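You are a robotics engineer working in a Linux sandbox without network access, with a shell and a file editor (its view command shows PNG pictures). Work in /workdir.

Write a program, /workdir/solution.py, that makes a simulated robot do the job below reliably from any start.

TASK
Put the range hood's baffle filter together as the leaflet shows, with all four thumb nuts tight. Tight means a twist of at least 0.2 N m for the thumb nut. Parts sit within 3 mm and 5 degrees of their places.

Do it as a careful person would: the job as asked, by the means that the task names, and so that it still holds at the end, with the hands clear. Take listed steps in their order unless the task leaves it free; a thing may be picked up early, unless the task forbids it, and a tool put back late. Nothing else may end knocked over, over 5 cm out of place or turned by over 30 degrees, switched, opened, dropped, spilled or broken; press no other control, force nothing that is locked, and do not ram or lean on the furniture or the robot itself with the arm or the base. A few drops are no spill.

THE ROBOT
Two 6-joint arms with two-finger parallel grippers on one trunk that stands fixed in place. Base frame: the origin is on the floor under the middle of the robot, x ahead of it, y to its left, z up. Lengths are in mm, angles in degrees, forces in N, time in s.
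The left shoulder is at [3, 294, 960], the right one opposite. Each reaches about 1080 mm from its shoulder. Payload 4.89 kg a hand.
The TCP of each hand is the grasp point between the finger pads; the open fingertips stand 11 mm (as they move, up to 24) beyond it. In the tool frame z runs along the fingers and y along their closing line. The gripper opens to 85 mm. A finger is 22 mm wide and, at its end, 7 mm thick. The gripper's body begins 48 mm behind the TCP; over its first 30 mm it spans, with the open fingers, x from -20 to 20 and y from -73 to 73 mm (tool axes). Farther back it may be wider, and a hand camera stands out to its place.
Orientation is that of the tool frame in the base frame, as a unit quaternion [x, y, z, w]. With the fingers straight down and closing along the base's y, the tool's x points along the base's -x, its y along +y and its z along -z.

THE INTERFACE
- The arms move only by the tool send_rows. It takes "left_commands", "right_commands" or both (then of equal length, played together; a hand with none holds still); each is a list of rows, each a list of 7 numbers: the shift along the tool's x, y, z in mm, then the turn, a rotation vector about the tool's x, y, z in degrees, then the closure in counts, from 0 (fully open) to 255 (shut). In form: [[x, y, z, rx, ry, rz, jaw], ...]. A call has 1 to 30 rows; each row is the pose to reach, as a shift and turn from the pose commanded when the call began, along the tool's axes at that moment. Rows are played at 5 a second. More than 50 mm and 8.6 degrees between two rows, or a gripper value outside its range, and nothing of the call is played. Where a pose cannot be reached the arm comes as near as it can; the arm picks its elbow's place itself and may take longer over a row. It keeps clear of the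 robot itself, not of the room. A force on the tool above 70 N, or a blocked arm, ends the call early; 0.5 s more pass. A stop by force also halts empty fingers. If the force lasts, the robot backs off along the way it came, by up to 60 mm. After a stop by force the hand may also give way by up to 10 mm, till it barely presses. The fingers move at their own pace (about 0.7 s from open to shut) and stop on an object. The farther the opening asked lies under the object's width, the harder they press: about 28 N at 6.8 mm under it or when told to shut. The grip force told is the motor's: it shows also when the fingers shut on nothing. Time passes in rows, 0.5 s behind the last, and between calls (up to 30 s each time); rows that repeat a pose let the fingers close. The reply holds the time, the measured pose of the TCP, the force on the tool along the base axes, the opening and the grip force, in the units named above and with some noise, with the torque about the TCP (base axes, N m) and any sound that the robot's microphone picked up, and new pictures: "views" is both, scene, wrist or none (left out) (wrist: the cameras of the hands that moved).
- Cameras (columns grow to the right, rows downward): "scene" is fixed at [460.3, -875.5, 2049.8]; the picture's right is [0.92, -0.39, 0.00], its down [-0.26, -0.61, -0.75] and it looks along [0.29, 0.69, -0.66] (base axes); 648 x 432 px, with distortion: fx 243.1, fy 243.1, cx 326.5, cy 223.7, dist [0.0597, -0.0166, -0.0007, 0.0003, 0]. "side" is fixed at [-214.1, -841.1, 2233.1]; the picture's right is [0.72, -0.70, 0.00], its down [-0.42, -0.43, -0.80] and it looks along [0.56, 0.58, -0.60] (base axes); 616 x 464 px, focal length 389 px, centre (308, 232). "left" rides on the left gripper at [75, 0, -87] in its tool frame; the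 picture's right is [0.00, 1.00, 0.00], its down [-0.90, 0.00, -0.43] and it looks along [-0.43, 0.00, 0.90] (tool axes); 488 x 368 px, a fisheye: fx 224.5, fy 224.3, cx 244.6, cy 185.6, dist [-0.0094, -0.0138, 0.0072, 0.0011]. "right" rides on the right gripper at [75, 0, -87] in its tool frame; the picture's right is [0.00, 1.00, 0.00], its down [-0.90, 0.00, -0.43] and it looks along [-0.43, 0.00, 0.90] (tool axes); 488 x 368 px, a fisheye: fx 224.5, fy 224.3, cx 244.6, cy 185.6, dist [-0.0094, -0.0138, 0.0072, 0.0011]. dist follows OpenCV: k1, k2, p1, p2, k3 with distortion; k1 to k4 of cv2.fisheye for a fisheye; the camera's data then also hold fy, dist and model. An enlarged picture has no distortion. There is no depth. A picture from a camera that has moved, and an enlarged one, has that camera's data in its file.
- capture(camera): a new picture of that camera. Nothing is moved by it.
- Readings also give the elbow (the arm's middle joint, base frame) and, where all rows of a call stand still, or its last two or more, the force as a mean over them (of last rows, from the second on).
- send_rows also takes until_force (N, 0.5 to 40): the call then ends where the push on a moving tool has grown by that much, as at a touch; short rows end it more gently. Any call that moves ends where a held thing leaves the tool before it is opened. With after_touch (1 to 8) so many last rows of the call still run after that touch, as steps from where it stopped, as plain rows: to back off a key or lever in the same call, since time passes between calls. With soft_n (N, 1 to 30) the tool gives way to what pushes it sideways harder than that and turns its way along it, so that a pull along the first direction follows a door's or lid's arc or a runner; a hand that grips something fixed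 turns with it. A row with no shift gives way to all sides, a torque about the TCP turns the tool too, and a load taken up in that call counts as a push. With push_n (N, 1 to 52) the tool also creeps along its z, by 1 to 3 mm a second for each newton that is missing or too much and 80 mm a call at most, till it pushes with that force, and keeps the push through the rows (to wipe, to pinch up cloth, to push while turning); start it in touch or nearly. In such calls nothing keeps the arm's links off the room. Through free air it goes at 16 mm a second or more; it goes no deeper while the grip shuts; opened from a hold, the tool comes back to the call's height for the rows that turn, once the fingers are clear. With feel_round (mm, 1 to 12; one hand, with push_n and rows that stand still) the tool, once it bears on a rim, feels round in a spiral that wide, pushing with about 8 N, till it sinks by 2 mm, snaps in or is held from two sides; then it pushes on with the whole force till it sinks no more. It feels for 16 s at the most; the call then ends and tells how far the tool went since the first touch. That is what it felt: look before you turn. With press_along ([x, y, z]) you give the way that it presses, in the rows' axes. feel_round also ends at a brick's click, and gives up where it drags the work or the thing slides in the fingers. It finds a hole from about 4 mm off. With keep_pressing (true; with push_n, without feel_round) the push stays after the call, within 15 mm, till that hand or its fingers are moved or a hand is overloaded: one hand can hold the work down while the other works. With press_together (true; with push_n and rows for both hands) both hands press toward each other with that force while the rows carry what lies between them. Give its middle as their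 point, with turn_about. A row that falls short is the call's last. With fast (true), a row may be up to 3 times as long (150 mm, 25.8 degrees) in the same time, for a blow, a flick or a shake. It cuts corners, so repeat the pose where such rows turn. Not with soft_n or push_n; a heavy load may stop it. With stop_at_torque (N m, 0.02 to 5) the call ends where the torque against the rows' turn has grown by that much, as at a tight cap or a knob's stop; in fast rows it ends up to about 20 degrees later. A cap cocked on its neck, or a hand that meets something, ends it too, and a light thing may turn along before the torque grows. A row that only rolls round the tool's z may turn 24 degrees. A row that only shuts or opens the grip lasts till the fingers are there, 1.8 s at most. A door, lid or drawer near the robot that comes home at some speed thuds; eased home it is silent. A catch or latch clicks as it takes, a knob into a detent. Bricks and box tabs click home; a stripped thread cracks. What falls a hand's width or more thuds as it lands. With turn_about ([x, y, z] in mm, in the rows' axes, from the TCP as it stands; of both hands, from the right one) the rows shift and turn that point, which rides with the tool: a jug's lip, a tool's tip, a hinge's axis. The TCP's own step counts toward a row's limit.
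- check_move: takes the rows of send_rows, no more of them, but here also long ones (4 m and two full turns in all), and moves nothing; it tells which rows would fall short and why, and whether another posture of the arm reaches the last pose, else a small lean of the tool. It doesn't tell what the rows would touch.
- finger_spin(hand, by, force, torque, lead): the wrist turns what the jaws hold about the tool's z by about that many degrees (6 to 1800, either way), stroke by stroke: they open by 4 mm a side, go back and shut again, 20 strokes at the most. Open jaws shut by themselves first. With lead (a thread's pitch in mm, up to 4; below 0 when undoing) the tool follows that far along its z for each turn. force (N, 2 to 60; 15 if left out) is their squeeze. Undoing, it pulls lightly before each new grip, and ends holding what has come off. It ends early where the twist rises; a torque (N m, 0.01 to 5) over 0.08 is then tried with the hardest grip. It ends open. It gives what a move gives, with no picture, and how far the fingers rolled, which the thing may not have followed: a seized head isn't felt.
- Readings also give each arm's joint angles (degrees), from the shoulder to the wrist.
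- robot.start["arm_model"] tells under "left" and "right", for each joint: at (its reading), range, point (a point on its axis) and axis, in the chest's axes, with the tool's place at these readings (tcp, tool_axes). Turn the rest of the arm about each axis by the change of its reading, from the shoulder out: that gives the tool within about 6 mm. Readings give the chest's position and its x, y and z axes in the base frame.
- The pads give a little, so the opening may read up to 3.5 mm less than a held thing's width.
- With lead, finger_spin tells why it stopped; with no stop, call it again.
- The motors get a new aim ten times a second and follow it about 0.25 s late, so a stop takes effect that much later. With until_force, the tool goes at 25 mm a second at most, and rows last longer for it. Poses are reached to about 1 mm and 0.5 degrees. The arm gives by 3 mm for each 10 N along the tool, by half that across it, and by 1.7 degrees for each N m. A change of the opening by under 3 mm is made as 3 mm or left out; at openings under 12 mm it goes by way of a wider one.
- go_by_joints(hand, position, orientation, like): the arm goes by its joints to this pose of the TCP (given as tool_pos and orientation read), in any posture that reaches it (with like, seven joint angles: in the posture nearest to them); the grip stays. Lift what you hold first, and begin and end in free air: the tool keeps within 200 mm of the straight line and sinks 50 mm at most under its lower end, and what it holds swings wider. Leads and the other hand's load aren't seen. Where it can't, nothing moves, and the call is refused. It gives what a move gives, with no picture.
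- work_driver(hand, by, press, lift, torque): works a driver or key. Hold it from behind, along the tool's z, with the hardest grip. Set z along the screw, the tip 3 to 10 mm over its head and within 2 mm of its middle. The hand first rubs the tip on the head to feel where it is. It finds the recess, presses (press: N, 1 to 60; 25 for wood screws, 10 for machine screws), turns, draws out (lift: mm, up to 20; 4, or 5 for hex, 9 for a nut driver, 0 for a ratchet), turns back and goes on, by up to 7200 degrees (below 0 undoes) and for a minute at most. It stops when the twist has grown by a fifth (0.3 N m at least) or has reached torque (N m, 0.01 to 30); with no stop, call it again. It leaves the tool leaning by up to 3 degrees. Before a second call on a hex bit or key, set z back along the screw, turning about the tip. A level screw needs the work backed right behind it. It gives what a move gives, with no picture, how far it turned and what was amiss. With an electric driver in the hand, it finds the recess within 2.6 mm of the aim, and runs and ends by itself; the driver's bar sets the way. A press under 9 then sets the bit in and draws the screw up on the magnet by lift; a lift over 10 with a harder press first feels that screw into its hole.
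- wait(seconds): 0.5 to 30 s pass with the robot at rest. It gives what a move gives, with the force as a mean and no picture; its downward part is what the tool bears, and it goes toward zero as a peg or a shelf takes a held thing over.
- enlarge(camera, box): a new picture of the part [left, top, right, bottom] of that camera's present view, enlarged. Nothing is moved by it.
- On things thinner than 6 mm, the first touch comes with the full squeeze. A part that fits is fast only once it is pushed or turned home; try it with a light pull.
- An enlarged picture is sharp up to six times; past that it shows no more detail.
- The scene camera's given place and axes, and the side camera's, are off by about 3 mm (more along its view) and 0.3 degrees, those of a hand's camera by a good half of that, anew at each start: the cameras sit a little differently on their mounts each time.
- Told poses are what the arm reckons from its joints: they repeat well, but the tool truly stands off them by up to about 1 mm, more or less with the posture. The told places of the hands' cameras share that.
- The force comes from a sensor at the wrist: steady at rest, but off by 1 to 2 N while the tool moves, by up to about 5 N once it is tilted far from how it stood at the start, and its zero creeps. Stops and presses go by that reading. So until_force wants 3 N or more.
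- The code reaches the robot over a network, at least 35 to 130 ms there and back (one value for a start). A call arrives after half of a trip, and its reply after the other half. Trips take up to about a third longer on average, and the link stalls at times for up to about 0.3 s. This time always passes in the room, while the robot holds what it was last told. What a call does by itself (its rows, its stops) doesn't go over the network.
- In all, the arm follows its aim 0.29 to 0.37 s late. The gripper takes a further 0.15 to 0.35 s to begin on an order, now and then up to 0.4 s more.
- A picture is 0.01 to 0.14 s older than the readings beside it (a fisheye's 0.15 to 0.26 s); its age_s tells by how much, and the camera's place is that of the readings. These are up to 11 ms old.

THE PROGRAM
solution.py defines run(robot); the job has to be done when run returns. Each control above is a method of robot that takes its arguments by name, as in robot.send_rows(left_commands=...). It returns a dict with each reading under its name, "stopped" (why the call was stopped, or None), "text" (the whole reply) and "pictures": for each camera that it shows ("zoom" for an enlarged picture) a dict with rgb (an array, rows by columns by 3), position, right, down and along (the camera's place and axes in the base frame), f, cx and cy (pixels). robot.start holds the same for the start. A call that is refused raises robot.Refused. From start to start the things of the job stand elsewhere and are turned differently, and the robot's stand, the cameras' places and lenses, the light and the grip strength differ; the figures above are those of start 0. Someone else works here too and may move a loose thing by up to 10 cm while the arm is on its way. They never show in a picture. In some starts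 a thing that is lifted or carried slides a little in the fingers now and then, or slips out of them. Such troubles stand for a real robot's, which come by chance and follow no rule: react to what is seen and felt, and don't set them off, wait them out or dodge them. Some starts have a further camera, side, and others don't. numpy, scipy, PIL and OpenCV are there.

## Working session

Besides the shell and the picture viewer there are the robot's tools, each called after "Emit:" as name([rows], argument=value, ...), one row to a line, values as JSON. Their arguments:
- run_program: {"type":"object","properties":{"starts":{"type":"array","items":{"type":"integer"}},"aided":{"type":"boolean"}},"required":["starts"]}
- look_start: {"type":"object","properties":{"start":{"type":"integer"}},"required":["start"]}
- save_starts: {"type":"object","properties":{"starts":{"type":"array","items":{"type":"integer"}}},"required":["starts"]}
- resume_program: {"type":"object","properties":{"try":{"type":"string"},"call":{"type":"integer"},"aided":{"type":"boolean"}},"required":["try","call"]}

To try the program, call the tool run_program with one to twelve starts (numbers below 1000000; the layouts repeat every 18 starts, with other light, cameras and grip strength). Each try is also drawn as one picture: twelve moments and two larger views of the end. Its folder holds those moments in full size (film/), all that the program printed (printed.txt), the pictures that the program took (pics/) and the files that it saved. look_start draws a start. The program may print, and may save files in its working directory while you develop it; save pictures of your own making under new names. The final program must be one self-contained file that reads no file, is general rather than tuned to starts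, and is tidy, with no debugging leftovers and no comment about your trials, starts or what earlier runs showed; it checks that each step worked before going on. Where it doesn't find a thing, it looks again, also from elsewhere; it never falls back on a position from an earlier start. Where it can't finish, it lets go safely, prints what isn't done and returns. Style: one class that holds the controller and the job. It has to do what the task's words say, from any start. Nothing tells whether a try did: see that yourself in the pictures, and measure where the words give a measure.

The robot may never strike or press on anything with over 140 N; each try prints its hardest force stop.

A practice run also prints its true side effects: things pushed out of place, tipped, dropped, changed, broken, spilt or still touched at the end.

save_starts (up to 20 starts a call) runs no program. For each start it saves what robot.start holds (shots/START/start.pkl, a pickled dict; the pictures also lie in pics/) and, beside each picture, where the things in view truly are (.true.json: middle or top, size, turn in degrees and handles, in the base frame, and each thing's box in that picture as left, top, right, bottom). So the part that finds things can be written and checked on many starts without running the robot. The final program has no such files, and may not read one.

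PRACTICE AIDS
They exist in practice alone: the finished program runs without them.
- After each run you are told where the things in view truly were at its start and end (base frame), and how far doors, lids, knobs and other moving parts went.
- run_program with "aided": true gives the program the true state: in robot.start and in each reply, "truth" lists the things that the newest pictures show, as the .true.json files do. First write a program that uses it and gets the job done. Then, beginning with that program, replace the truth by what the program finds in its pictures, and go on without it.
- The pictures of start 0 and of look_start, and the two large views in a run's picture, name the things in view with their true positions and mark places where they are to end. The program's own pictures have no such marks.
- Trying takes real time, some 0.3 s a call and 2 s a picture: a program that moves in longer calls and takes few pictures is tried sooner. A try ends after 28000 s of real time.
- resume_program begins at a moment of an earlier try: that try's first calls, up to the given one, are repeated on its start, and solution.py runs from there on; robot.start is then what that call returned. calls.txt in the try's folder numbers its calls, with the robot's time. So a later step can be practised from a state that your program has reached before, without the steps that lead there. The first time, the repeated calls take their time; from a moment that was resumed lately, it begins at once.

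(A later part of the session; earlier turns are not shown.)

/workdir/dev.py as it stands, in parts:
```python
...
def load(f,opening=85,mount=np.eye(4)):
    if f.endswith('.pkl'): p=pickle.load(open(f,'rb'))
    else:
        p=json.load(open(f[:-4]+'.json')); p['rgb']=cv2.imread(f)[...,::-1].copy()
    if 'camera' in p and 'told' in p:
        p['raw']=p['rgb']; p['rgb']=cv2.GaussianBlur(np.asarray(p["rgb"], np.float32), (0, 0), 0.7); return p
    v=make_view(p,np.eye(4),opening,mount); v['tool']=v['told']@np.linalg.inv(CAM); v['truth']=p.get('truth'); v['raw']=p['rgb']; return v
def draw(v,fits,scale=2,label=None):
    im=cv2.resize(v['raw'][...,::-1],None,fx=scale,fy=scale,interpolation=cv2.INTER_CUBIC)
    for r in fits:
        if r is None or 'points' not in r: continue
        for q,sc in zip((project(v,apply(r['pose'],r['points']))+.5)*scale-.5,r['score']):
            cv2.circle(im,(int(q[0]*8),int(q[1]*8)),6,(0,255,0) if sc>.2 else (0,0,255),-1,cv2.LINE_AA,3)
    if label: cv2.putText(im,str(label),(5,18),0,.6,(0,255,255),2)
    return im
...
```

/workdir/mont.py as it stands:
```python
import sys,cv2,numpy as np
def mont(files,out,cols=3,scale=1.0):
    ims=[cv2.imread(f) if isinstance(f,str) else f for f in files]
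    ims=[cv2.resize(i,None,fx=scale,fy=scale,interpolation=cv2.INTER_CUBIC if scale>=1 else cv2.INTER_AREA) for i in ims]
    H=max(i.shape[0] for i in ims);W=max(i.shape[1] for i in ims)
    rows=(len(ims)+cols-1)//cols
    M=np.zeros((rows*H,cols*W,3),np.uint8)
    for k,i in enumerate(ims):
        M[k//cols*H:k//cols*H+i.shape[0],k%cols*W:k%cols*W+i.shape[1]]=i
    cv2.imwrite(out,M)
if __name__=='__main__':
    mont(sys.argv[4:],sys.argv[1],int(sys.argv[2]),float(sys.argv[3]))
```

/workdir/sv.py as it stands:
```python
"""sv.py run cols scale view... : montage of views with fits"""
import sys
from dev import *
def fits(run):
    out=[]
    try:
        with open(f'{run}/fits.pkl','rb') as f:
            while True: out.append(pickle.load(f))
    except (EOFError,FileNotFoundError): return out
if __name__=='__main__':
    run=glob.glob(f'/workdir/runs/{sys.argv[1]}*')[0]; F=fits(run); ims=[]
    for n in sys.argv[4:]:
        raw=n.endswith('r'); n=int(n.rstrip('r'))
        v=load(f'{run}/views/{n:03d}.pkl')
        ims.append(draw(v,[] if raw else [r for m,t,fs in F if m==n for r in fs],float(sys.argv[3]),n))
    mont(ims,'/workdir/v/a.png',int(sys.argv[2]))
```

Emit:
run_program(starts=[19,20,21,22,23,24,25,26,27,28,30,31], aided=true)

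```text
start 19: the program ran to its end; ended at 1288 s after 512 calls; force stops 0; side effects: none; picture: runs/025_start19/film.png
truly, at the start (base frame, mm): filter frame middle [812.0, -199.0, 763.0], turned -91.0 degrees; grease trough middle [735.0, 6.0, 747.0], turned -91.0 degrees; grease trough middle [714.0, 101.0, 747.0], turned -101.0 degrees; grease trough middle [677.0, 180.0, 747.0], turned -84.0 degrees; grease trough middle [906.0, 176.0, 747.0], turned -75.0 degrees; grease trough middle [905.0, 82.0, 747.0], turned -95.0 degrees; baffle cover middle [694.0, -386.0, 747.0], turned -88.0 degrees; baffle cover middle [753.0, -477.0, 747.0], turned -115.0 degrees; baffle cover middle [908.0, -382.0, 747.0], turned -82.0 degrees; baffle cover middle [919.0, -593.0, 747.0], turned 91.0 degrees; clamp bar middle [606.0, -98.0, 744.0], turned 88.0 degrees; clamp bar middle [693.0, -183.0, 744.0], turned -90.0 degrees; thumb nut middle [713.0, -560.0, 748.0], turned -18.0 degrees; thumb nut middle [649.0, -296.0, 748.0], turned -14.0 degrees; thumb nut middle [1047.0, -470.0, 748.0], turned 70.0 degrees; thumb nut middle [641.0, -575.0, 748.0], turned -21.0 degrees
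truly, at the end (base frame, mm): filter frame middle [810.0, -198.0, 763.0], turned -91.0 degrees; grease trough middle [808.0, -289.0, 752.0], turned -91.0 degrees; grease trough middle [810.0, -243.0, 752.0], turned -91.0 degrees; grease trough middle [810.0, -198.0, 752.0], turned -91.0 degrees; grease trough middle [813.0, -106.0, 752.0], turned -91.0 degrees; grease trough middle [812.0, -152.0, 752.0], turned -91.0 degrees; baffle cover middle [810.0, -174.0, 759.0], turned -91.0 degrees; baffle cover middle [810.0, -220.0, 759.0], turned -91.0 degrees; baffle cover middle [812.0, -129.0, 759.0], turned -91.0 degrees; baffle cover middle [808.0, -266.0, 759.0], turned 89.0 degrees; clamp bar middle [878.0, -199.0, 771.0], turned 89.0 degrees; clamp bar middle [743.0, -196.0, 771.0], turned -91.0 degrees; thumb nut middle [740.0, -319.0, 783.0], turned -44.0 degrees; thumb nut middle [881.0, -77.0, 783.0], turned -49.0 degrees; thumb nut middle [876.0, -322.0, 783.0], turned 42.0 degrees; thumb nut middle [745.0, -74.0, 783.0], turned -49.0 degrees
The filter is put together, and all four nuts are tight.

start 20: the program ran to its end; ended at 1320 s after 529 calls; force stops 0; side effects: none; picture: runs/025_start20/film.png
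truly, at the start (base frame, mm): filter frame middle [886.0, -241.0, 763.0], turned -95.0 degrees; grease trough middle [773.0, -62.0, 747.0], turned -88.0 degrees; grease trough middle [750.0, 40.0, 747.0], turned -107.0 degrees; grease trough middle [858.0, 139.0, 747.0], turned 90.0 degrees; grease trough middle [941.0, -25.0, 747.0], turned -92.0 degrees; grease trough middle [1008.0, 59.0, 747.0], turned 91.0 degrees; baffle cover middle [760.0, -425.0, 747.0], turned -91.0 degrees; baffle cover middle [743.0, -509.0, 747.0], turned -88.0 degrees; baffle cover middle [962.0, -423.0, 747.0], turned -89.0 degrees; baffle cover middle [885.0, -564.0, 747.0], turned -172.0 degrees; clamp bar middle [699.0, -251.0, 744.0], turned -96.0 degrees; clamp bar middle [747.0, -247.0, 744.0], turned -90.0 degrees; thumb nut middle [997.0, -628.0, 748.0], turned 80.0 degrees; thumb nut middle [706.0, -620.0, 748.0], turned -163.0 degrees; thumb nut middle [717.0, -570.0, 748.0], turned -101.0 degrees; thumb nut middle [810.0, -566.0, 748.0], turned -171.0 degrees
truly, at the end (base frame, mm): filter frame middle [855.0, -247.0, 763.0], turned -83.0 degrees; grease trough middle [866.0, -338.0, 752.0], turned -83.0 degrees; grease trough middle [860.0, -292.0, 752.0], turned -83.0 degrees; grease trough middle [850.0, -201.0, 752.0], turned 97.0 degrees; grease trough middle [854.0, -247.0, 752.0], turned -83.0 degrees; grease trough middle [844.0, -155.0, 752.0], turned 97.0 degrees; baffle cover middle [847.0, -177.0, 759.0], turned -83.0 degrees; baffle cover middle [857.0, -269.0, 759.0], turned -83.0 degrees; baffle cover middle [852.0, -223.0, 759.0], turned -83.0 degrees; baffle cover middle [862.0, -314.0, 759.0], turned -83.0 degrees; clamp bar middle [922.0, -239.0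, 771.0], turned -83.0 degrees; clamp bar middle [787.0, -256.0, 771.0], turned -83.0 degrees; thumb nut middle [937.0, -360.0, 783.0], turned 32.0 degrees; thumb nut middle [772.0, -133.0, 783.0], turned 178.0 degrees; thumb nut middle [802.0, -377.0, 783.0], turned -120.0 degrees; thumb nut middle [907.0, -117.0, 783.0], turned 172.0 degrees
The filter is put together, and all four nuts are tight.

start 21: the program ran to its end; ended at 1387 s after 528 calls; force stops 0; side effects: none; picture: runs/025_start21/film.png
truly, at the start (base frame, mm): filter frame middle [822.0, -151.0, 763.0], turned -89.0 degrees; grease trough middle [716.0, 29.0, 747.0], turned -83.0 degrees; grease trough middle [716.0, 99.0, 747.0], turned -86.0 degrees; grease trough middle [695.0, 192.0, 747.0], turned -63.0 degrees; grease trough middle [889.0, 44.0, 747.0], turned -96.0 degrees; grease trough middle [924.0, 143.0, 747.0], turned -71.0 degrees; baffle cover middle [690.0, -334.0, 747.0], turned -86.0 degrees; baffle cover middle [700.0, -428.0, 747.0], turned -88.0 degrees; baffle cover middle [875.0, -325.0, 747.0], turned -88.0 degrees; baffle cover middle [896.0, -413.0, 747.0], turned -85.0 degrees; clamp bar middle [633.0, -152.0, 744.0], turned -100.0 degrees; clamp bar middle [708.0, -148.0, 744.0], turned -91.0 degrees; thumb nut middle [639.0, -545.0, 748.0], turned 107.0 degrees; thumb nut middle [929.0, -515.0, 748.0], turned -147.0 degrees; thumb nut middle [822.0, -511.0, 748.0], turned -131.0 degrees; thumb nut middle [717.0, -507.0, 748.0], turned 8.0 degrees
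truly, at the end (base frame, mm): filter frame middle [810.0, -152.0, 763.0], turned -87.0 degrees; grease trough middle [816.0, -244.0, 752.0], turned -87.0 degrees; grease trough middle [813.0, -198.0, 752.0], turned -87.0 degrees; grease trough middle [811.0, -152.0, 752.0], turned -87.0 degrees; grease trough middle [808.0, -106.0, 752.0], turned -87.0 degrees; grease trough middle [806.0, -60.0, 752.0], turned -87.0 degrees; baffle cover middle [808.0, -82.0, 759.0], turned -87.0 degrees; baffle cover middle [815.0, -221.0, 759.0], turned -87.0 degrees; baffle cover middle [812.0, -175.0, 759.0], turned -87.0 degrees; baffle cover middle [809.0, -128.0, 759.0], turned -87.0 degrees; clamp bar middle [742.0, -156.0, 771.0], turned -87.0 degrees; clamp bar middle [879.0, -148.0, 771.0], turned -87.0 degrees; thumb nut middle [885.0, -271.0, 783.0], turned 85.0 degrees; thumb nut middle [736.0, -33.0, 783.0], turned -174.0 degrees; thumb nut middle [872.0, -26.0, 783.0], turned -154.0 degrees; thumb nut middle [749.0, -278.0, 783.0], turned -13.0 degrees
The filter is put together, and all four nuts are tight.

start 22: the program ran to its end; ended at 479 s after 159 calls; force stops 0; side effects: none; picture: runs/025_start22/film.png
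truly, at the start (base frame, mm): filter frame middle [863.0, -177.0, 763.0], turned -90.0 degrees; grease trough middle [905.0, 155.0, 747.0], turned 117.0 degrees; grease trough middle [695.0, 59.0, 747.0], turned -87.0 degrees; grease trough middle [691.0, 137.0, 747.0], turned -80.0 degrees; grease trough middle [890.0, -5.0, 747.0], turned -88.0 degrees; grease trough middle [970.0, 69.0, 747.0], turned -91.0 degrees; baffle cover middle [716.0, -374.0, 747.0], turned -95.0 degrees; baffle cover middle [708.0, -456.0, 747.0], turned -84.0 degrees; baffle cover middle [886.0, -381.0, 747.0], turned -88.0 degrees; baffle cover middle [909.0, -459.0, 747.0], turned -84.0 degrees; clamp bar middle [748.0, -129.0, 744.0], turned -91.0 degrees; clamp bar middle [666.0, -176.0, 744.0], turned 92.0 degrees; thumb nut middle [1050.0, -478.0, 748.0], turned 41.0 degrees; thumb nut middle [933.0, -586.0, 748.0], turned 132.0 degrees; thumb nut middle [802.0, -577.0, 748.0], turned 117.0 degrees; thumb nut middle [634.0, -518.0, 748.0], turned -150.0 degrees
truly, at the end (base frame, mm): filter frame middle [861.0, -177.0, 763.0], turned -90.0 degrees; grease trough middle [843.0, -74.0, 774.0], turned 95.0 degrees; grease trough middle [861.0, -269.0, 752.0], turned -90.0 degrees; grease trough middle [861.0, -223.0, 752.0], turned -90.0 degrees; grease trough middle [860.0, -177.0, 752.0], turned -90.0 degrees; grease trough middle [861.0, -131.0, 752.0], turned -90.0 degrees; baffle cover middle [716.0, -374.0, 747.0], turned -95.0 degrees; baffle cover middle [708.0, -456.0, 747.0], turned -84.0 degrees; baffle cover middle [886.0, -381.0, 747.0], turned -88.0 degrees; baffle cover middle [909.0, -459.0, 747.0], turned -84.0 degrees; clamp bar middle [748.0, -129.0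, 744.0], turned -91.0 degrees; clamp bar middle [666.0, -176.0, 744.0], turned 92.0 degrees; thumb nut middle [1050.0, -478.0, 748.0], turned 41.0 degrees; thumb nut middle [933.0, -586.0, 748.0], turned 132.0 degrees; thumb nut middle [802.0, -577.0, 748.0], turned 117.0 degrees; thumb nut middle [634.0, -518.0, 748.0], turned -150.0 degrees
Stopped: no trough was found within reach
Not done: 1 x trough, 4 x cover, 2 x bar, 4 x nut still to be fitted.

start 23: the program ran to its end; ended at 1387 s after 537 calls; force stops 0; side effects: none; picture: runs/025_start23/film.png
truly, at the start (base frame, mm): filter frame middle [847.0, -175.0, 763.0], turned -89.0 degrees; grease trough middle [724.0, -2.0, 747.0], turned -87.0 degrees; grease trough middle [710.0, 62.0, 747.0], turned -92.0 degrees; grease trough middle [704.0, 133.0, 747.0], turned -98.0 degrees; grease trough middle [959.0, 98.0, 747.0], turned -179.0 degrees; grease trough middle [865.0, 110.0, 747.0], turned 24.0 degrees; baffle cover middle [776.0, -377.0, 747.0], turned -89.0 degrees; baffle cover middle [780.0, -454.0, 747.0], turned -88.0 degrees; baffle cover middle [805.0, -529.0, 747.0], turned 85.0 degrees; baffle cover middle [993.0, -497.0, 747.0], turned 58.0 degrees; clamp bar middle [620.0, -198.0, 744.0], turned -90.0 degrees; clamp bar middle [692.0, -204.0, 744.0], turned -100.0 degrees; thumb nut middle [667.0, -409.0, 748.0], turned 170.0 degrees; thumb nut middle [974.0, -378.0, 748.0], turned -93.0 degrees; thumb nut middle [642.0, -526.0, 748.0], turned -37.0 degrees; thumb nut middle [819.0, -590.0, 748.0], turned 7.0 degrees
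truly, at the end (base frame, mm): filter frame middle [830.0, -178.0, 763.0], turned -83.0 degrees; grease trough middle [842.0, -269.0, 752.0], turned -82.0 degrees; grease trough middle [836.0, -223.0, 752.0], turned -83.0 degrees; grease trough middle [831.0, -178.0, 752.0], turned -83.0 degrees; grease trough middle [819.0, -86.0, 752.0], turned 97.0 degrees; grease trough middle [825.0, -132.0, 752.0], turned 97.0 degrees; baffle cover middle [822.0, -109.0, 759.0], turned -83.0 degrees; baffle cover middle [828.0, -155.0, 759.0], turned -83.0 degrees; baffle cover middle [833.0, -201.0, 759.0], turned 97.0 degrees; baffle cover middle [839.0, -246.0, 759.0], turned 97.0 degrees; clamp bar middle [898.0, -170.0, 771.0], turned -83.0 degrees; clamp bar middle [763.0, -187.0, 771.0], turned -82.0 degrees; thumb nut middle [778.0, -308.0, 783.0], turned 152.0 degrees; thumb nut middle [882.0, -48.0, 783.0], turned -115.0 degrees; thumb nut middle [747.0, -65.0, 783.0], turned -55.0 degrees; thumb nut middle [913.0, -291.0, 783.0], turned 3.0 degrees
The filter is put together, and all four nuts are tight.

start 24: the program ran to its end; ended at 804 s after 308 calls; force stops 0; side effects: none; picture: runs/025_start24/film.png
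truly, at the start (base frame, mm): filter frame middle [874.0, -135.0, 763.0], turned -89.0 degrees; grease trough middle [710.0, 45.0, 747.0], turned -89.0 degrees; grease trough middle [682.0, 117.0, 747.0], turned -101.0 degrees; grease trough middle [689.0, 222.0, 747.0], turned 78.0 degrees; grease trough middle [894.0, 51.0, 747.0], turned -86.0 degrees; grease trough middle [1017.0, 149.0, 747.0], turned 83.0 degrees; baffle cover middle [722.0, -325.0, 747.0], turned -91.0 degrees; baffle cover middle [717.0, -385.0, 747.0], turned -85.0 degrees; baffle cover middle [890.0, -325.0, 747.0], turned -88.0 degrees; baffle cover middle [943.0, -401.0, 747.0], turned -106.0 degrees; clamp bar middle [623.0, -135.0, 744.0], turned -88.0 degrees; clamp bar middle [735.0, -150.0, 744.0], turned -86.0 degrees; thumb nut middle [700.0, -448.0, 748.0], turned -10.0 degrees; thumb nut middle [628.0, -527.0, 748.0], turned 112.0 degrees; thumb nut middle [819.0, -446.0, 748.0], turned 129.0 degrees; thumb nut middle [605.0, -354.0, 748.0], turned 23.0 degrees
truly, at the end (base frame, mm): filter frame middle [862.0, -138.0, 763.0], turned -89.0 degrees; grease trough middle [865.0, -229.0, 752.0], turned -89.0 degrees; grease trough middle [864.0, -184.0, 752.0], turned -89.0 degrees; grease trough middle [862.0, -138.0, 752.0], turned 91.0 degrees; grease trough middle [861.0, -92.0, 752.0], turned -89.0 degrees; grease trough middle [862.0, -46.0, 752.0], turned 91.0 degrees; baffle cover middle [865.0, -206.0, 759.0], turned -89.0 degrees; baffle cover middle [864.0, -160.0, 759.0], turned -89.0 degrees; baffle cover middle [863.0, -115.0, 759.0], turned -89.0 degrees; baffle cover middle [862.0, -68.0, 760.0], turned -89.0 degrees; clamp bar middle [931.0, -136.0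, 771.0], turned -89.0 degrees; clamp bar middle [794.0, -140.0, 771.0], turned -89.0 degrees; thumb nut middle [700.0, -448.0, 748.0], turned -10.0 degrees; thumb nut middle [628.0, -527.0, 748.0], turned 112.0 degrees; thumb nut middle [819.0, -446.0, 748.0], turned 129.0 degrees; thumb nut middle [605.0, -354.0, 748.0], turned 23.0 degrees
Stopped: the frame could not be brought within reach
Not done: 4 x nut still to be fitted.

start 25: the program ran to its end; ended at 1307 s after 511 calls; force stops 0; side effects: none; picture: runs/025_start25/film.png
truly, at the start (base frame, mm): filter frame middle [849.0, -189.0, 763.0], turned -85.0 degrees; grease trough middle [719.0, -6.0, 747.0], turned -90.0 degrees; grease trough middle [747.0, 75.0, 747.0], turned -93.0 degrees; grease trough middle [698.0, 175.0, 747.0], turned -87.0 degrees; grease trough middle [915.0, 20.0, 747.0], turned -85.0 degrees; grease trough middle [928.0, 139.0, 747.0], turned 155.0 degrees; baffle cover middle [700.0, -379.0, 747.0], turned -93.0 degrees; baffle cover middle [646.0, -519.0, 747.0], turned 174.0 degrees; baffle cover middle [875.0, -376.0, 747.0], turned -84.0 degrees; baffle cover middle [876.0, -440.0, 747.0], turned -88.0 degrees; clamp bar middle [629.0, -193.0, 744.0], turned -93.0 degrees; clamp bar middle [707.0, -194.0, 744.0], turned -80.0 degrees; thumb nut middle [954.0, -567.0, 748.0], turned 80.0 degrees; thumb nut middle [844.0, -523.0, 748.0], turned 21.0 degrees; thumb nut middle [923.0, -494.0, 748.0], turned 129.0 degrees; thumb nut middle [723.0, -478.0, 748.0], turned -101.0 degrees
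truly, at the end (base frame, mm): filter frame middle [837.0, -190.0, 763.0], turned -81.0 degrees; grease trough middle [851.0, -281.0, 752.0], turned -81.0 degrees; grease trough middle [844.0, -236.0, 752.0], turned -81.0 degrees; grease trough middle [837.0, -190.0, 752.0], turned -81.0 degrees; grease trough middle [831.0, -145.0, 752.0], turned -81.0 degrees; grease trough middle [824.0, -99.0, 752.0], turned 99.0 degrees; baffle cover middle [834.0, -167.0, 759.0], turned -81.0 degrees; baffle cover middle [848.0, -258.0, 759.0], turned 99.0 degrees; baffle cover middle [827.0, -122.0, 759.0], turned -82.0 degrees; baffle cover middle [840.0, -213.0, 759.0], turned -81.0 degrees; clamp bar middle [904.0, -180.0, 771.0], turned -81.0 degrees; clamp bar middle [769.0, -202.0, 771.0], turned -81.0 degrees; thumb nut middle [923.0, -301.0, 783.0], turned 48.0 degrees; thumb nut middle [751.0, -80.0, 783.0], turned 4.0 degrees; thumb nut middle [788.0, -322.0, 783.0], turned 113.0 degrees; thumb nut middle [885.0, -59.0, 783.0], turned -117.0 degrees
The filter is put together, and all four nuts are tight.

start 26: the program ran to its end; ended at 1154 s after 446 calls; force stops 0; side effects: none; picture: runs/025_start26/film.png
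truly, at the start (base frame, mm): filter frame middle [817.0, -149.0, 763.0], turned -91.0 degrees; grease trough middle [683.0, 47.0, 747.0], turned -98.0 degrees; grease trough middle [710.0, 112.0, 747.0], turned -92.0 degrees; grease trough middle [889.0, 178.0, 747.0], turned 78.0 degrees; grease trough middle [861.0, 36.0, 747.0], turned -84.0 degrees; grease trough middle [890.0, 105.0, 747.0], turned -93.0 degrees; baffle cover middle [719.0, -322.0, 747.0], turned -89.0 degrees; baffle cover middle [748.0, -426.0, 747.0], turned -100.0 degrees; baffle cover middle [914.0, -333.0, 747.0], turned -94.0 degrees; baffle cover middle [974.0, -418.0, 747.0], turned -103.0 degrees; clamp bar middle [638.0, -133.0, 744.0], turned -87.0 degrees; clamp bar middle [701.0, -143.0, 744.0], turned -88.0 degrees; thumb nut middle [636.0, -397.0, 748.0], turned 88.0 degrees; thumb nut middle [735.0, -506.0, 748.0], turned 124.0 degrees; thumb nut middle [792.0, -536.0, 748.0], turned -55.0 degrees; thumb nut middle [861.0, -497.0, 748.0], turned -96.0 degrees
truly, at the end (base frame, mm): filter frame middle [816.0, -149.0, 763.0], turned -92.0 degrees; grease trough middle [725.0, -85.0, 771.0], turned -103.0 degrees; grease trough middle [814.0, -242.0, 752.0], turned -92.0 degrees; grease trough middle [819.0, -51.0, 763.0], turned 80.0 degrees; grease trough middle [815.0, -195.0, 752.0], turned -92.0 degrees; grease trough middle [816.0, -149.0, 752.0], turned -91.0 degrees; baffle cover middle [719.0, -322.0, 747.0], turned -89.0 degrees; baffle cover middle [748.0, -426.0, 747.0], turned -100.0 degrees; baffle cover middle [914.0, -333.0, 747.0], turned -94.0 degrees; baffle cover middle [974.0, -418.0, 747.0], turned -103.0 degrees; clamp bar middle [638.0, -133.0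, 744.0], turned -87.0 degrees; clamp bar middle [701.0, -143.0, 744.0], turned -88.0 degrees; thumb nut middle [636.0, -397.0, 748.0], turned 88.0 degrees; thumb nut middle [735.0, -506.0, 748.0], turned 124.0 degrees; thumb nut middle [792.0, -536.0, 748.0], turned -55.0 degrees; thumb nut middle [861.0, -497.0, 748.0], turned -96.0 degrees
Stopped: no trough was found within reach
Not done: 2 x trough, 4 x cover, 2 x bar, 4 x nut still to be fitted.

start 27: the program ran to its end; ended at 1373 s after 538 calls; force stops 0; side effects: none; picture: runs/025_start27/film.png
truly, at the start (base frame, mm): filter frame middle [823.0, -190.0, 763.0], turned 97.0 degrees; grease trough middle [691.0, -7.0, 747.0], turned -90.0 degrees; grease trough middle [768.0, 53.0, 747.0], turned -91.0 degrees; grease trough middle [698.0, 167.0, 747.0], turned 54.0 degrees; grease trough middle [890.0, -5.0, 747.0], turned -88.0 degrees; grease trough middle [969.0, 136.0, 747.0], turned 47.0 degrees; baffle cover middle [710.0, -375.0, 747.0], turned -91.0 degrees; baffle cover middle [693.0, -436.0, 747.0], turned -85.0 degrees; baffle cover middle [883.0, -373.0, 747.0], turned -90.0 degrees; baffle cover middle [886.0, -435.0, 747.0], turned -93.0 degrees; clamp bar middle [616.0, -182.0, 744.0], turned -88.0 degrees; clamp bar middle [695.0, -207.0, 744.0], turned -93.0 degrees; thumb nut middle [867.0, -578.0, 748.0], turned 6.0 degrees; thumb nut middle [976.0, -496.0, 748.0], turned -79.0 degrees; thumb nut middle [874.0, -501.0, 748.0], turned 160.0 degrees; thumb nut middle [621.0, -556.0, 748.0], turned 65.0 degrees
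truly, at the end (base frame, mm): filter frame middle [819.0, -189.0, 763.0], turned 96.0 degrees; grease trough middle [829.0, -281.0, 752.0], turned -84.0 degrees; grease trough middle [824.0, -235.0, 752.0], turned -84.0 degrees; grease trough middle [815.0, -144.0, 752.0], turned 96.0 degrees; grease trough middle [819.0, -190.0, 752.0], turned -84.0 degrees; grease trough middle [810.0, -97.0, 752.0], turned 96.0 degrees; baffle cover middle [821.0, -211.0, 759.0], turned -84.0 degrees; baffle cover middle [827.0, -258.0, 759.0], turned -84.0 degrees; baffle cover middle [812.0, -121.0, 759.0], turned -84.0 degrees; baffle cover middle [816.0, -166.0, 759.0], turned -84.0 degrees; clamp bar middle [887.0, -182.0, 771.0], turned -84.0 degrees; clamp bar middle [752.0, -196.0, 771.0], turned -84.0 degrees; thumb nut middle [739.0, -74.0, 783.0], turned -161.0 degrees; thumb nut middle [900.0, -304.0, 783.0], turned -73.0 degrees; thumb nut middle [874.0, -60.0, 783.0], turned -28.0 degrees; thumb nut middle [765.0, -318.0, 783.0], turned 44.0 degrees
The filter is put together, and all four nuts are tight.

start 28: the program ran to its end; ended at 770 s after 292 calls; force stops 0; side effects: none; picture: runs/025_start28/film.png
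truly, at the start (base frame, mm): filter frame middle [817.0, -190.0, 763.0], turned -89.0 degrees; grease trough middle [716.0, 0.0, 747.0], turned -96.0 degrees; grease trough middle [712.0, 74.0, 747.0], turned -88.0 degrees; grease trough middle [660.0, 180.0, 747.0], turned -41.0 degrees; grease trough middle [890.0, -5.0, 747.0], turned -88.0 degrees; grease trough middle [894.0, 97.0, 747.0], turned 66.0 degrees; baffle cover middle [720.0, -387.0, 747.0], turned -79.0 degrees; baffle cover middle [687.0, -516.0, 747.0], turned -154.0 degrees; baffle cover middle [890.0, -375.0, 747.0], turned -88.0 degrees; baffle cover middle [907.0, -525.0, 747.0], turned -11.0 degrees; clamp bar middle [619.0, -199.0, 744.0], turned -86.0 degrees; clamp bar middle [697.0, -196.0, 744.0], turned -92.0 degrees; thumb nut middle [831.0, -547.0, 748.0], turned -171.0 degrees; thumb nut middle [839.0, -604.0, 748.0], turned -162.0 degrees; thumb nut middle [992.0, -500.0, 748.0], turned -36.0 degrees; thumb nut middle [1065.0, -413.0, 748.0], turned 127.0 degrees
truly, at the end (base frame, mm): filter frame middle [814.0, -190.0, 763.0], turned -90.0 degrees; grease trough middle [814.0, -282.0, 752.0], turned -89.0 degrees; grease trough middle [813.0, -190.0, 752.0], turned -90.0 degrees; grease trough middle [813.0, -144.0, 752.0], turned -90.0 degrees; grease trough middle [813.0, -237.0, 752.0], turned -89.0 degrees; grease trough middle [813.0, -98.0, 752.0], turned 90.0 degrees; baffle cover middle [695.0, -348.0, 747.0], turned -86.0 degrees; baffle cover middle [812.0, -121.0, 760.0], turned -90.0 degrees; baffle cover middle [815.0, -358.0, 755.0], turned -88.0 degrees; baffle cover middle [813.0, -167.0, 760.0], turned -89.0 degrees; clamp bar middle [619.0, -199.0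, 744.0], turned -86.0 degrees; clamp bar middle [697.0, -196.0, 744.0], turned -92.0 degrees; thumb nut middle [831.0, -547.0, 748.0], turned -171.0 degrees; thumb nut middle [839.0, -604.0, 748.0], turned -162.0 degrees; thumb nut middle [992.0, -500.0, 748.0], turned -36.0 degrees; thumb nut middle [1065.0, -413.0, 748.0], turned 127.0 degrees
Stopped: a cover could not be seated
Not done: 2 x cover, 2 x bar, 4 x nut still to be fitted.

start 30: the program ran to its end; ended at 1385 s after 530 calls; force stops 0; side effects: none; picture: runs/025_start30/film.png
truly, at the start (base frame, mm): filter frame middle [823.0, -187.0, 763.0], turned -91.0 degrees; grease trough middle [710.0, -5.0, 747.0], turned -89.0 degrees; grease trough middle [710.0, 62.0, 747.0], turned -92.0 degrees; grease trough middle [700.0, 152.0, 747.0], turned -84.0 degrees; grease trough middle [907.0, -3.0, 747.0], turned -100.0 degrees; grease trough middle [919.0, 107.0, 747.0], turned 96.0 degrees; baffle cover middle [640.0, -309.0, 747.0], turned -180.0 degrees; baffle cover middle [702.0, -431.0, 747.0], turned -94.0 degrees; baffle cover middle [905.0, -384.0, 747.0], turned -88.0 degrees; baffle cover middle [890.0, -469.0, 747.0], turned -85.0 degrees; clamp bar middle [609.0, -60.0, 744.0], turned -92.0 degrees; clamp bar middle [698.0, -187.0, 744.0], turned -88.0 degrees; thumb nut middle [715.0, -492.0, 748.0], turned -134.0 degrees; thumb nut middle [936.0, -531.0, 748.0], turned -85.0 degrees; thumb nut middle [727.0, -359.0, 748.0], turned -5.0 degrees; thumb nut middle [1033.0, -487.0, 748.0], turned -64.0 degrees
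truly, at the end (base frame, mm): filter frame middle [819.0, -188.0, 763.0], turned -91.0 degrees; grease trough middle [819.0, -280.0, 752.0], turned -90.0 degrees; grease trough middle [819.0, -234.0, 752.0], turned -91.0 degrees; grease trough middle [819.0, -189.0, 752.0], turned -91.0 degrees; grease trough middle [819.0, -142.0, 752.0], turned -91.0 degrees; grease trough middle [820.0, -96.0, 752.0], turned 89.0 degrees; baffle cover middle [818.0, -257.0, 759.0], turned -91.0 degrees; baffle cover middle [819.0, -164.0, 759.0], turned -91.0 degrees; baffle cover middle [820.0, -118.0, 759.0], turned -91.0 degrees; baffle cover middle [819.0, -211.0, 759.0], turned -90.0 degrees; clamp bar middle [887.0, -188.0, 771.0], turned -91.0 degrees; clamp bar middle [751.0, -187.0, 771.0], turned -91.0 degrees; thumb nut middle [750.0, -310.0, 783.0], turned -161.0 degrees; thumb nut middle [752.0, -65.0, 783.0], turned -126.0 degrees; thumb nut middle [888.0, -66.0, 783.0], turned -37.0 degrees; thumb nut middle [886.0, -311.0, 783.0], turned -89.0 degrees
The filter is put together, and all four nuts are tight.

start 31: the program ran to its end; ended at 1365 s after 527 calls; force stops 0; side effects: none; picture: runs/025_start31/film.png
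truly, at the start (base frame, mm): filter frame middle [858.0, -179.0, 763.0], turned -94.0 degrees; grease trough middle [710.0, -5.0, 747.0], turned -89.0 degrees; grease trough middle [889.0, 32.0, 747.0], turned 69.0 degrees; grease trough middle [700.0, 199.0, 747.0], turned -80.0 degrees; grease trough middle [916.0, 189.0, 747.0], turned -106.0 degrees; grease trough middle [737.0, 116.0, 747.0], turned 89.0 degrees; baffle cover middle [692.0, -375.0, 747.0], turned -86.0 degrees; baffle cover middle [695.0, -522.0, 747.0], turned -4.0 degrees; baffle cover middle [861.0, -372.0, 747.0], turned -85.0 degrees; baffle cover middle [901.0, -443.0, 747.0], turned -93.0 degrees; clamp bar middle [635.0, -178.0, 744.0], turned -85.0 degrees; clamp bar middle [692.0, -202.0, 744.0], turned -86.0 degrees; thumb nut middle [637.0, -506.0, 748.0], turned -177.0 degrees; thumb nut middle [883.0, -518.0, 748.0], turned -149.0 degrees; thumb nut middle [817.0, -562.0, 748.0], turned -127.0 degrees; thumb nut middle [944.0, -594.0, 748.0], turned -114.0 degrees
truly, at the end (base frame, mm): filter frame middle [829.0, -185.0, 763.0], turned -83.0 degrees; grease trough middle [840.0, -277.0, 752.0], turned -83.0 degrees; grease trough middle [828.0, -185.0, 752.0], turned 97.0 degrees; grease trough middle [824.0, -139.0, 752.0], turned -83.0 degrees; grease trough middle [818.0, -93.0, 752.0], turned -83.0 degrees; grease trough middle [834.0, -231.0, 752.0], turned 97.0 degrees; baffle cover middle [831.0, -207.0, 759.0], turned -83.0 degrees; baffle cover middle [836.0, -253.0, 759.0], turned 97.0 degrees; baffle cover middle [821.0, -116.0, 759.0], turned -83.0 degrees; baffle cover middle [826.0, -161.0, 759.0], turned -83.0 degrees; clamp bar middle [896.0, -177.0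, 771.0], turned -83.0 degrees; clamp bar middle [760.0, -194.0, 771.0], turned -83.0 degrees; thumb nut middle [776.0, -315.0, 783.0], turned 166.0 degrees; thumb nut middle [881.0, -55.0, 783.0], turned -179.0 degrees; thumb nut middle [746.0, -72.0, 783.0], turned -144.0 degrees; thumb nut middle [911.0, -298.0, 783.0], turned -132.0 degrees
The filter is put together, and all four nuts are tight.
```

```bash
cd /workdir && python3 sm.py 025; python3 an6.py 025
```

```text
025_start19 |0 p i0 |1 p i3 |2 p i4 |3 Sr p i5 |4 Sr p i4 |5 p i-0 |6 p i2 |7 p i2 |8 p i2 |9 p i0 |10 p i0 |11 p i6 |12 p i6 |13 p i6 |14 r p i6 |15 t 1281.1 views 121
025_start20 |0 p i0 |1 p STOP@20 <recover@20> p i4 |2 p d(0.56 1.7,-0.3) i3 |3 p i2 |4 Sr p STOP@46 <recover@46> p i4 |5 p i0 |6 p i2 |7 p i3 |8 p i2 |9 p i0 |10 p i0 |11 PULL p i6 |12 p i6 |13 p i6 |14 r p i5 |15 t 1313.3 views 129
025_start21 |0 p i0 |1 p i3 |2 p i3 |3 p i3 |4 Sr p i5 |5 p i0 |6 p u0.25 <nograsp@55> p i2 |7 p i2 |8 p i3 |9 p i0 |10 p i-0 |11 PULL PULL p i6 |12 p i6 |13 p d(0.69 0.4,-1.4) i8 TROUBLE@112 p i6 |14 p i6 |15 t 1379.8 views 127
025_start22 |0 p i-0 |1 p i3 |2 p i4 |3 Sr p STOP@36 f-6.6 f-6.1 <recover@36> f-8.9 f-8.3 TROUBLE@37 Sr p i4 |4 t 405.1 views 56
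025_start23 f-1.26 |0 p i0 |1 p i4 |2 p i3 |3 Sr p i4 |4 Sr p i5 |5 p i0 |6 p i3 |7 p STOP@65 <recover@65> TROUBLE@66 p i3 |8 p i2 |9 p STOP@84 <recover@84> p i-0 |10 p i-0 |11 PULL r p i6 |12 p i6 |13 p i6 |14 p d(0.66 0.5,-1.3) i6 |15 t 1380.1 views 132
025_start24 |0 p i0 |1 p STOP@21 <recover@21> TROUBLE@22 p i3 |2 p i3 |3 p i3 |4 Sl p i3 |5 p i0 |6 p i3 |7 p i3 |8 p i2 |9 p d(0.75 0.2,-1.8) i-2 |10 PULL p d(0.72 -0.3,-1.7) i0 |11 PULL PULL PULL PULL t 734.9 views 99
025_start25 |0 p i0 |1 p i3 |2 p i3 |3 p i3 |4 Sr Sr p i5 |5 p i0 |6 p i3 |7 p i2 |8 p i2 |9 p i0 |10 p i-0 |11 PULL p i6 |12 p i6 |13 p i6 |14 p i6 |15 t 1300.1 views 120
025_start26 |0 p STOP@14 <recover@14> f17.7 f-8.7 TROUBLE@15 p i0 |1 p i3 |2 Sr p i4 |3 Sr p i17 TROUBLE@45 p i17 TROUBLE@52 p STOP@56 <recover@56> p i17 TROUBLE@63 p i17 TROUBLE@70 p T1.67 i17 TROUBLE@77 p i17 TROUBLE@84 p i17 TROUBLE@91 p i17 TROUBLE@98 p i16 TROUBLE@105 p u0.09 <nograsp@108> p i20 TROUBLE@115 p T12.83 TROUBLE@122 p i17 TROUBLE@129 p d(0.59 1.3,-0.5) T10.8 TROUBLE@136 p STOP@141 f6.2 f-6.0 <recover@141> f5.5 f-8.4 TROUBLE@142 t 295.9 views 153
025_start27 |0 p i-0 |1 p i3 |2 p i3 |3 p i4 |4 Sr p i3 |5 p i0 |6 p i2 |7 p i3 |8 p i3 |9 p i-0 |10 p i-0 |11 p i8 TROUBLE@94 p i6 |12 p i6 |13 p i9 TROUBLE@115 p i8 |14 r p i6 |15 t 1365.5 views 134
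025_start28 f-1.16 |0 p i0 |1 p u0.13 <nograsp@19> p i4 |2 p i4 |3 p i3 |4 Sr p i3 |5 p STOP@52 <recover@52> f-9.8 f-9.9 TROUBLE@53 p i0 |6 p <nograsp@64> p <nograsp@66> p i4 |7 p <nograsp@75> p <nograsp@77> p <nograsp@87> p <nograsp@89> p <nograsp@91> p <nograsp@93> p <nograsp@99> p <nograsp@103> p <nograsp@105> p <nograsp@107> Sr t 551.3 views 112
025_start30 |0 p STOP@13 <recover@13> p i0 |1 p i4 |2 p i3 |3 p i3 |4 Sr p i4 |5 p i-0 |6 p i2 |7 p i3 |8 p i3 |9 p i0 |10 p d(0.64 -0.1,-1.4) i0 |11 p i9 TROUBLE@98 p d(0.63 1.0,-1.3) i6 |12 p d(0.65 1.1,-1.4) i5 |13 p d(0.62 1.7,-1.7) i4 |14 r p d(0.63 1.3,-1.0) i6 |15 t 1377.7 views 131
025_start31 |0 p i0 |1 p i3 |2 p STOP@27 <recover@27> p i4 |3 p d(0.62 1.2,-0.3) i3 |4 Sr p i5 |5 p i0 |6 p i3 |7 p i3 |8 p i3 |9 p i13 TROUBLE@84 p i0 |10 p i0 |11 PULL p i6 |12 p i6 |13 p i6 |14 p i6 |15 t 1358.6 views 128
trough 74 mean [-0.04  0.16 -0.55] sd [0.68 0.52 0.65] max [2.08 1.38 2.5 ]
cover 40 mean [-0.4   0.25 -0.7 ] sd [0.5  0.61 0.66] max [1.27 1.8  1.97]
bar 19 mean [-0.59  0.11 -0.8 ] sd [0.4  0.48 1.51] max [1.49 1.08 4.16]
nut 41 mean [ 0.08  0.14 -1.22] sd [0.57 0.41 0.71] max [1.46 1.35 2.48]
```

```bash
cd /workdir && grep -h -B3 "held thing left" runs/025_*/log.txt | grep -E "move|^--" | cut -c1-215 | sed 's/; the commanded pose is now the measured one//; s/T \[[^]]*\]//'; grep -A9 "^pull" runs/025_start24/log.txt | grep -E "pull|move" | cut -c1-170 | head -40
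```

```text
 move right [749.1 40.7 769. -16.8 0.1] miss [-0.75 0.12 0.34 0.08 -0.17 0.09] F [0.4, 0.3, 0.5]  w 36.1 25.2 None 132.6 
 move right [749.3 40.7 832.7 -16.8 0.1] miss [-0.17 -0.13 -0.1 0.08 -0.12 0.07] F [-0.1, 0.4, -0.4]  w 28.1 0.1 stopped in row 7 (right hand): the held thing left the tool; the commanded pose
--
 move right [860.3 -18.5 768.8 1.1 -0. ] miss [-0.29 0.09 0.77 -0.34 -0.15 0.07] F [-0.8, 0.4, 1.1]  w 36.1 25.7 None 327.9 
 move right [860.4 -18.5 832. 1.1 0. ] miss [ 0.3 -0.13 0.6 -0.34 -0.11 0.05] F [-0.4, 0.3, -0.6]  w 27.6 0.0 stopped in row 7 (right hand): the held thing left the tool; the commanded pose is 
--
 move right [789.7 89.9 832. 26.8 0.1] miss [-0.17 0.28 0.5 -0.06 -0.16 0.07] F [0.0, 0.2, -0.5]  w 35.9 38.4 None 274.2 
 move right [ 860.5 -130.6 832. -0.1 0.2] miss [-0.14 0.05 0.1 -0.11 0.13 0.06] F [0.0, 0.4, -0.1]  w 28.1 0.1 stopped in row 10 (right hand): the held thing left the tool; the commanded pose 
--
 move right [ 804.9 -528.2 832.2 -4.5 -0. ] miss [-0.27 0.64 0.8 0.24 0.31 -0.1 ] F [0.5, 0.6, -0.9]  w 36.0 21.9 None 497.9 
 move right [ 845.6 -197.3 832.2 1.2 -0.2] miss [ 30.25 -205.59 0.43 0.22 -0.01 3.68] F [0.5, 0.1, 0.2]  w 27.6 0.1 stopped in row 6 (right hand): the held thing left the tool; the commanded pose
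--
 move right [ 683.3 -248.5 764.4 80.4 -0. ] miss [0.13 0.29 0.23 0.01 0.11 0.08] F [-0.4, 0.5, 0.4]  w 16.1 23.2 None 627.4 
 move right [ 683.2 -248.5 828.2 80.4 -0.1] miss [-0.27 -0.04 11.5 0.09 -0.01 0.05] F [0.7, 0.2, 0.0]  w 7.2 0.1 stopped in row 5 (right hand): the held thing left the tool; the commanded pose i
--
 move right [681.2 117.4 832.5 -11.2 0. ] miss [ 0.06 0.05 0.6 0.23 -0.01 0.05] F [-0.3, 0.5, -1.9]  w 36.1 30.8 None 138.6 
 move right [ 873.3 -182.1 832.5 0.6 0. ] miss [136.73 218.61 0.65 0. 0.14 8.39] F [-0.4, 0.9, 0.3]  w 28.1 0.0 stopped in row 5 (right hand): the held thing left the tool; the commanded pose i
--
 move right [683.4 46.4 832.8 -7.5 -0.1] miss [0.57 0.03 0. 0.01 0.06 0.2 ] F [0.1, -0.1, -0.9]  w 36.1 30.9 None 81.9 
 move right [ 815.4 -240.9 832.8 -1.2 -0.1] miss [47.02 97.31 -0.61 -0.12 0. 2.08] F [-0.4, 0.4, 0.5]  w 25.8 0.1 stopped in row 8 (right hand): the held thing left the tool; the commanded pose 
--
 move right [669.1 56.1 768.7 30.1 -0.1] miss [ 0.32 0.12 -0.12 0. -0.06 -0.21] F [-0.4, -0.1, 0.7]  w 36.1 30.7 None 442.0 
 move right [669. 56. 832.8 30.1 -0. ] miss [-0.15 -0.48 11.4 -0.05 -0.29 -0.14] F [-0.5, -0.2, -0.4]  w 25.8 0.0 stopped in row 5 (right hand): the held thing left the tool; the commanded pose
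--
 move right [814.3 41.2 832.9 0.3 0.1] miss [ 0.05 0.02 -0. 0.11 0.17 -0.02] F [0.4, 0.5, -0.9]  w 36.1 31.1 None 1050.4 
 move right [ 817.1 -103. 832.9 -1.4 0.3] miss [ 0.25 -0.43 0.1 -0.24 -0.23 0.22] F [0.3, 0.4, -0.4]  w 28.5 0.0 stopped in row 7 (right hand): the held thing left the tool; the commanded pose is
--
 move right [ 889.9 -374.7 831.4 2. 0.1] miss [-0.06 0.01 0.1 0. -0.06 0.01] F [0.6, -0.5, -0.8]  w 35.9 29.0 None 387.4 
 move right [ 813.1 -121.5 831.4 0.3 0.1] miss [ 0.33 -195.21 -0.3 0.34 0.23 -1.19] F [0.9, -1.0, -0.8]  w 28.3 0.2 stopped in row 7 (right hand): the held thing left the tool; the commanded pos
--
 move right [709.9 -5.1 768.5 1. 0. ] miss [-0.23 -0.09 -0.14 -0. 0. -0.1 ] F [0.7, -0.1, 1.1]  w 36.0 34.9 None 81.3 
 move right [709.9 -5.1 832.6 1.1 0. ] miss [-0.26 0.14 0.7 -0.11 -0.12 -0.07] F [-0.2, -0.3, 0.0]  w 27.6 0.0 stopped in row 7 (right hand): the held thing left the tool; the commanded pose is
--
 move right [867.5 40.8 770. -20.8 6. ] miss [-0.16 0.11 -0.06 0.3 0.01 0.03] F [-0.4, -0.3, -0.2]  w 36.0 32.9 None 190.0 
 move right [862.4 37.8 834.1 -20.9 6. ] miss [-0.11 0.59 0.21 0.05 -0.07 0.02] F [0.2, 0.2, -0.2]  w 27.6 0.0 stopped in row 6 (right hand): the held thing left the tool; the commanded pose is
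pull 14 -3.885780586188048e-16 [ 858.51 -140.44 739.74 0. 0. 0.68]
 move right [ 803.7 -136.6 832.5 90.7 0. ] miss [ 0.38 0.23 0.29 0.08 -0.24 0.27] F [-0.1, -0.5, 0.6] T [0.05, 0.0, 0.03] w 22.1 0.0 None 667.0 
 move right [ 803.7 -136.6 792.5 90.7 0. ] miss [ 0.18 0.33 -0.01 0.08 -0.24 0.27] F [0.1, -0.6, 0.0] T [0.09, 0.02, 0.02] w 22.1 0.1 None 670.6 
 move right [ 803.6 -136.7 792.5 90.6 0.1] miss [ 0.12 0.23 -0.01 0.08 -0.17 0.19] F [0.3, -1.0, 0.0] T [0.12, 0.06, 0.04] w 16.1 23.7 None 672.3 
 move right [ 790.5 -141.2 792.5 90.7 0. ] miss [-0.71 -3.1 -1.01 0.41 -0.24 -0.13] F [8.2, 2.9, 1.0] T [-0.01, -0.05, 0.1] w 16.1 23.8 None 674.1 
 move right [ 790.5 -141.2 792.5 90.7 0. ] miss [-0.71 -3.1 -0.91 0.41 -0.24 -0.13] F [0.8, 0.4, 0.8] T [-0.04, 0.12, 0.03] w 22.3 0.1 None 676.2 
 move right [ 791.4 -141. 832.8 90.7 0.1] miss [ 0.37 0.84 0.36 0. -0.09 -0.09] F [-0.3, -0.2, -0.2] T [0.03, -0.03, 0.01] w 22.3 0.1 None 677.8 
 move right [ 838.5 -140.4 879.7 0.7 0. ] miss [ 0. 0.24 0.74 0.23 0.35 -0.24] F [-0.3, -0.7, 0.3] T [0.11, -0.05, 0.02] w 84.9 0.1 None 682.2 
pull 194 18 [ 679.51 -202.14 739.74 0. 0. 18.48]
 move right [ 794.3 -116.9 832.5 90.5 0. ] miss [ 0.27 -0.45 -0.01 0.16 -0.16 0.08] F [0.2, -0.9, 1.2] T [0.13, 0.03, 0.03] w 22.3 0.2 None 740.4 
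 move right [ 794.3 -116.9 792.5 90.5 0. ] miss [-0.03 -0.65 -3.51 0.16 -0.16 0.08] F [-1.1, -1.3, 2.1] T [0.15, -0.06, 0.04] w 22.3 0.1 stopped in row 14 (right hand): T
 move right [ 795. -116.9 836. 90.4 0.2] miss [ 0.1 0.2 -0.1 -0.24 0.08 -0.49] F [0.5, 0.2, 0.5] T [-0.03, 0.07, 0.02] w 22.3 0.0 None 745.7 
 move right [ 842.5 -137.8 879.7 0.5 0. ] miss [ 0.02 0.28 0.44 0.11 0.12 -0.21] F [-0.7, 0.1, 0.4] T [-0.02, -0.1, 0.02] w 85.1 0.2 None 750.1 
pull 194 18 [ 679.04 -202.24 739.74 0. 0. 18.75]
 move right [ 793.8 -117.3 832.5 90.8 0. ] miss [-0.14 -0.33 0.29 0.08 0.08 0.11] F [0.1, -0.7, 0.6] T [0.12, 0.0, 0.05] w 22.1 0.0 None 756.2 
 move right [ 793.8 -117.3 792.5 90.8 0. ] miss [ 0.15 0.78 -2.61 0.08 0.08 0.11] F [0.4, -0.3, 1.5] T [0.03, 0.12, 0.05] w 22.1 0.0 stopped in row 14 (right hand): TOUCH
 move right [ 793. -117.5 835.1 90.6 -0.1] miss [-0.1 -0.2 0.3 0.24 0. 0. ] F [0.7, -0.3, -0.3] T [0.04, 0.11, 0.03] w 22.1 0.0 None 761.4 
 move right [ 842.1 -137.9 879.7 0.8 0. ] miss [-0.95 0.15 0.54 0.34 0.23 -0.39] F [-0.6, -1.0, 0.8] T [0.15, -0.09, 0.02] w 85.1 0.0 None 765.6 
pull 194 18 [ 680.05 -202.25 739.74 0. 0. 18.7 ]
 move right [ 794.8 -117.4 832.5 90.7 0. ] miss [ 0.11 -0.26 0.29 -0.16 -0. -0.11] F [0.3, -1.3, 0.0] T [0.19, 0.06, 0.04] w 22.3 0.0 None 771.7 
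 move right [ 794.8 -117.4 792.5 90.7 0. ] miss [-0.38 -0.87 -3.51 -0. 0. -0.11] F [-0.2, -0.8, 1.7] T [0.11, 0.01, 0.02] w 22.3 0.2 stopped in row 14 (right hand): TOUCH
 move right [ 795.7 -117. 836. 90.8 0. ] miss [ 0.39 1.01 0.3 -0.16 -0. 0. ] F [0.4, -0.7, 0.0] T [0.1, 0.05, 0.02] w 22.3 0.0 None 777.1 
 move right [ 843.1 -138. 879.7 0.7 0. ] miss [ 0.1 -0.93 0.04 -0. 0.11 0.24] F [-0.6, -0.4, 0.4] T [0.06, -0.08, 0.04] w 85.1 0.0 None 781.4 
pull 194 18 [ 679.64 -202.09 739.74 0. 0. 18.52]
 move right [ 794.5 -116.9 832.5 90.5 0. ] miss [-0.13 0.06 -0.11 -0. 0.16 -0.13] F [-0.5, -0.7, 0.4] T [0.1, -0.08, 0.03] w 22.3 0.1 None 787.5 
 move right [ 794.5 -116.9 792.5 90.5 0. ] miss [-0.12 -0.44 -3.51 0.08 0.08 -0.13] F [-0.2, -0.8, 0.7] T [0.1, 0.02, 0.03] w 22.3 0.1 stopped in row 14 (right hand): TOU
 move right [ 794.9 -116.8 836. 90.6 -0.1] miss [-0.01 1.1 0.4 -0. 0.08 0. ] F [-0.7, -0.5, -0.9] T [0.08, -0.1, 0.03] w 22.3 0.0 None 792.8 
 move right [ 842.7 -137.7 879.7 0.5 0. ] miss [ 0.06 -0.77 0.74 -0.12 0.34 0.06] F [-0.2, -1.1, 0.0] T [0.15, -0.03, 0.03] w 85.1 0.0 None 797.2 
 move right [ 842.6 -138. 879.5 0.5 -0.1] miss [ 0.14 -0.54 0.52 -0.12 0.24 0.04] F [-0.3, -0.9, -0.2] T [0.13, -0.04, 0.04] w 85.1 0.1 None 800.3 
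 move right [ 520. -480. 1030. -0. 0.] miss [ 1.2 0.2 1.3 -0.11 0.23 -0.11] F [0.1, -0.1, 0.5] T [0.01, 0.0, 0.05] w 85.1 0.0 None 804.5 
```

```bash
cd /workdir && cat > mv.py <<'EOF'
"""mv.py cols scale run:view ... raw montage across runs"""
import sys
from dev import *
from sv import fits
ims=[]
for a in sys.argv[3:]:
    r,n=a.split(':'); raw=not n.endswith('f'); n=int(n.rstrip('f'))
    run=glob.glob(f'/workdir/runs/{r}')[0]
    v=load(f'{run}/views/{n:03d}.pkl')
    ims.append(draw(v,[] if raw else [x for m,t,fs in fits(run) if m==n for x in fs],float(sys.argv[2]),a))
mont(ims,'/workdir/v/a.png',int(sys.argv[1]))
EOF
python3 mv.py 3 1.3 025_start22:37 025_start22:38 025_start26:15 025_start26:16 025_start26:44 025_start26:46 025_start28:53 025_start28:54 025_start28:64
```

```text
(no output)
```

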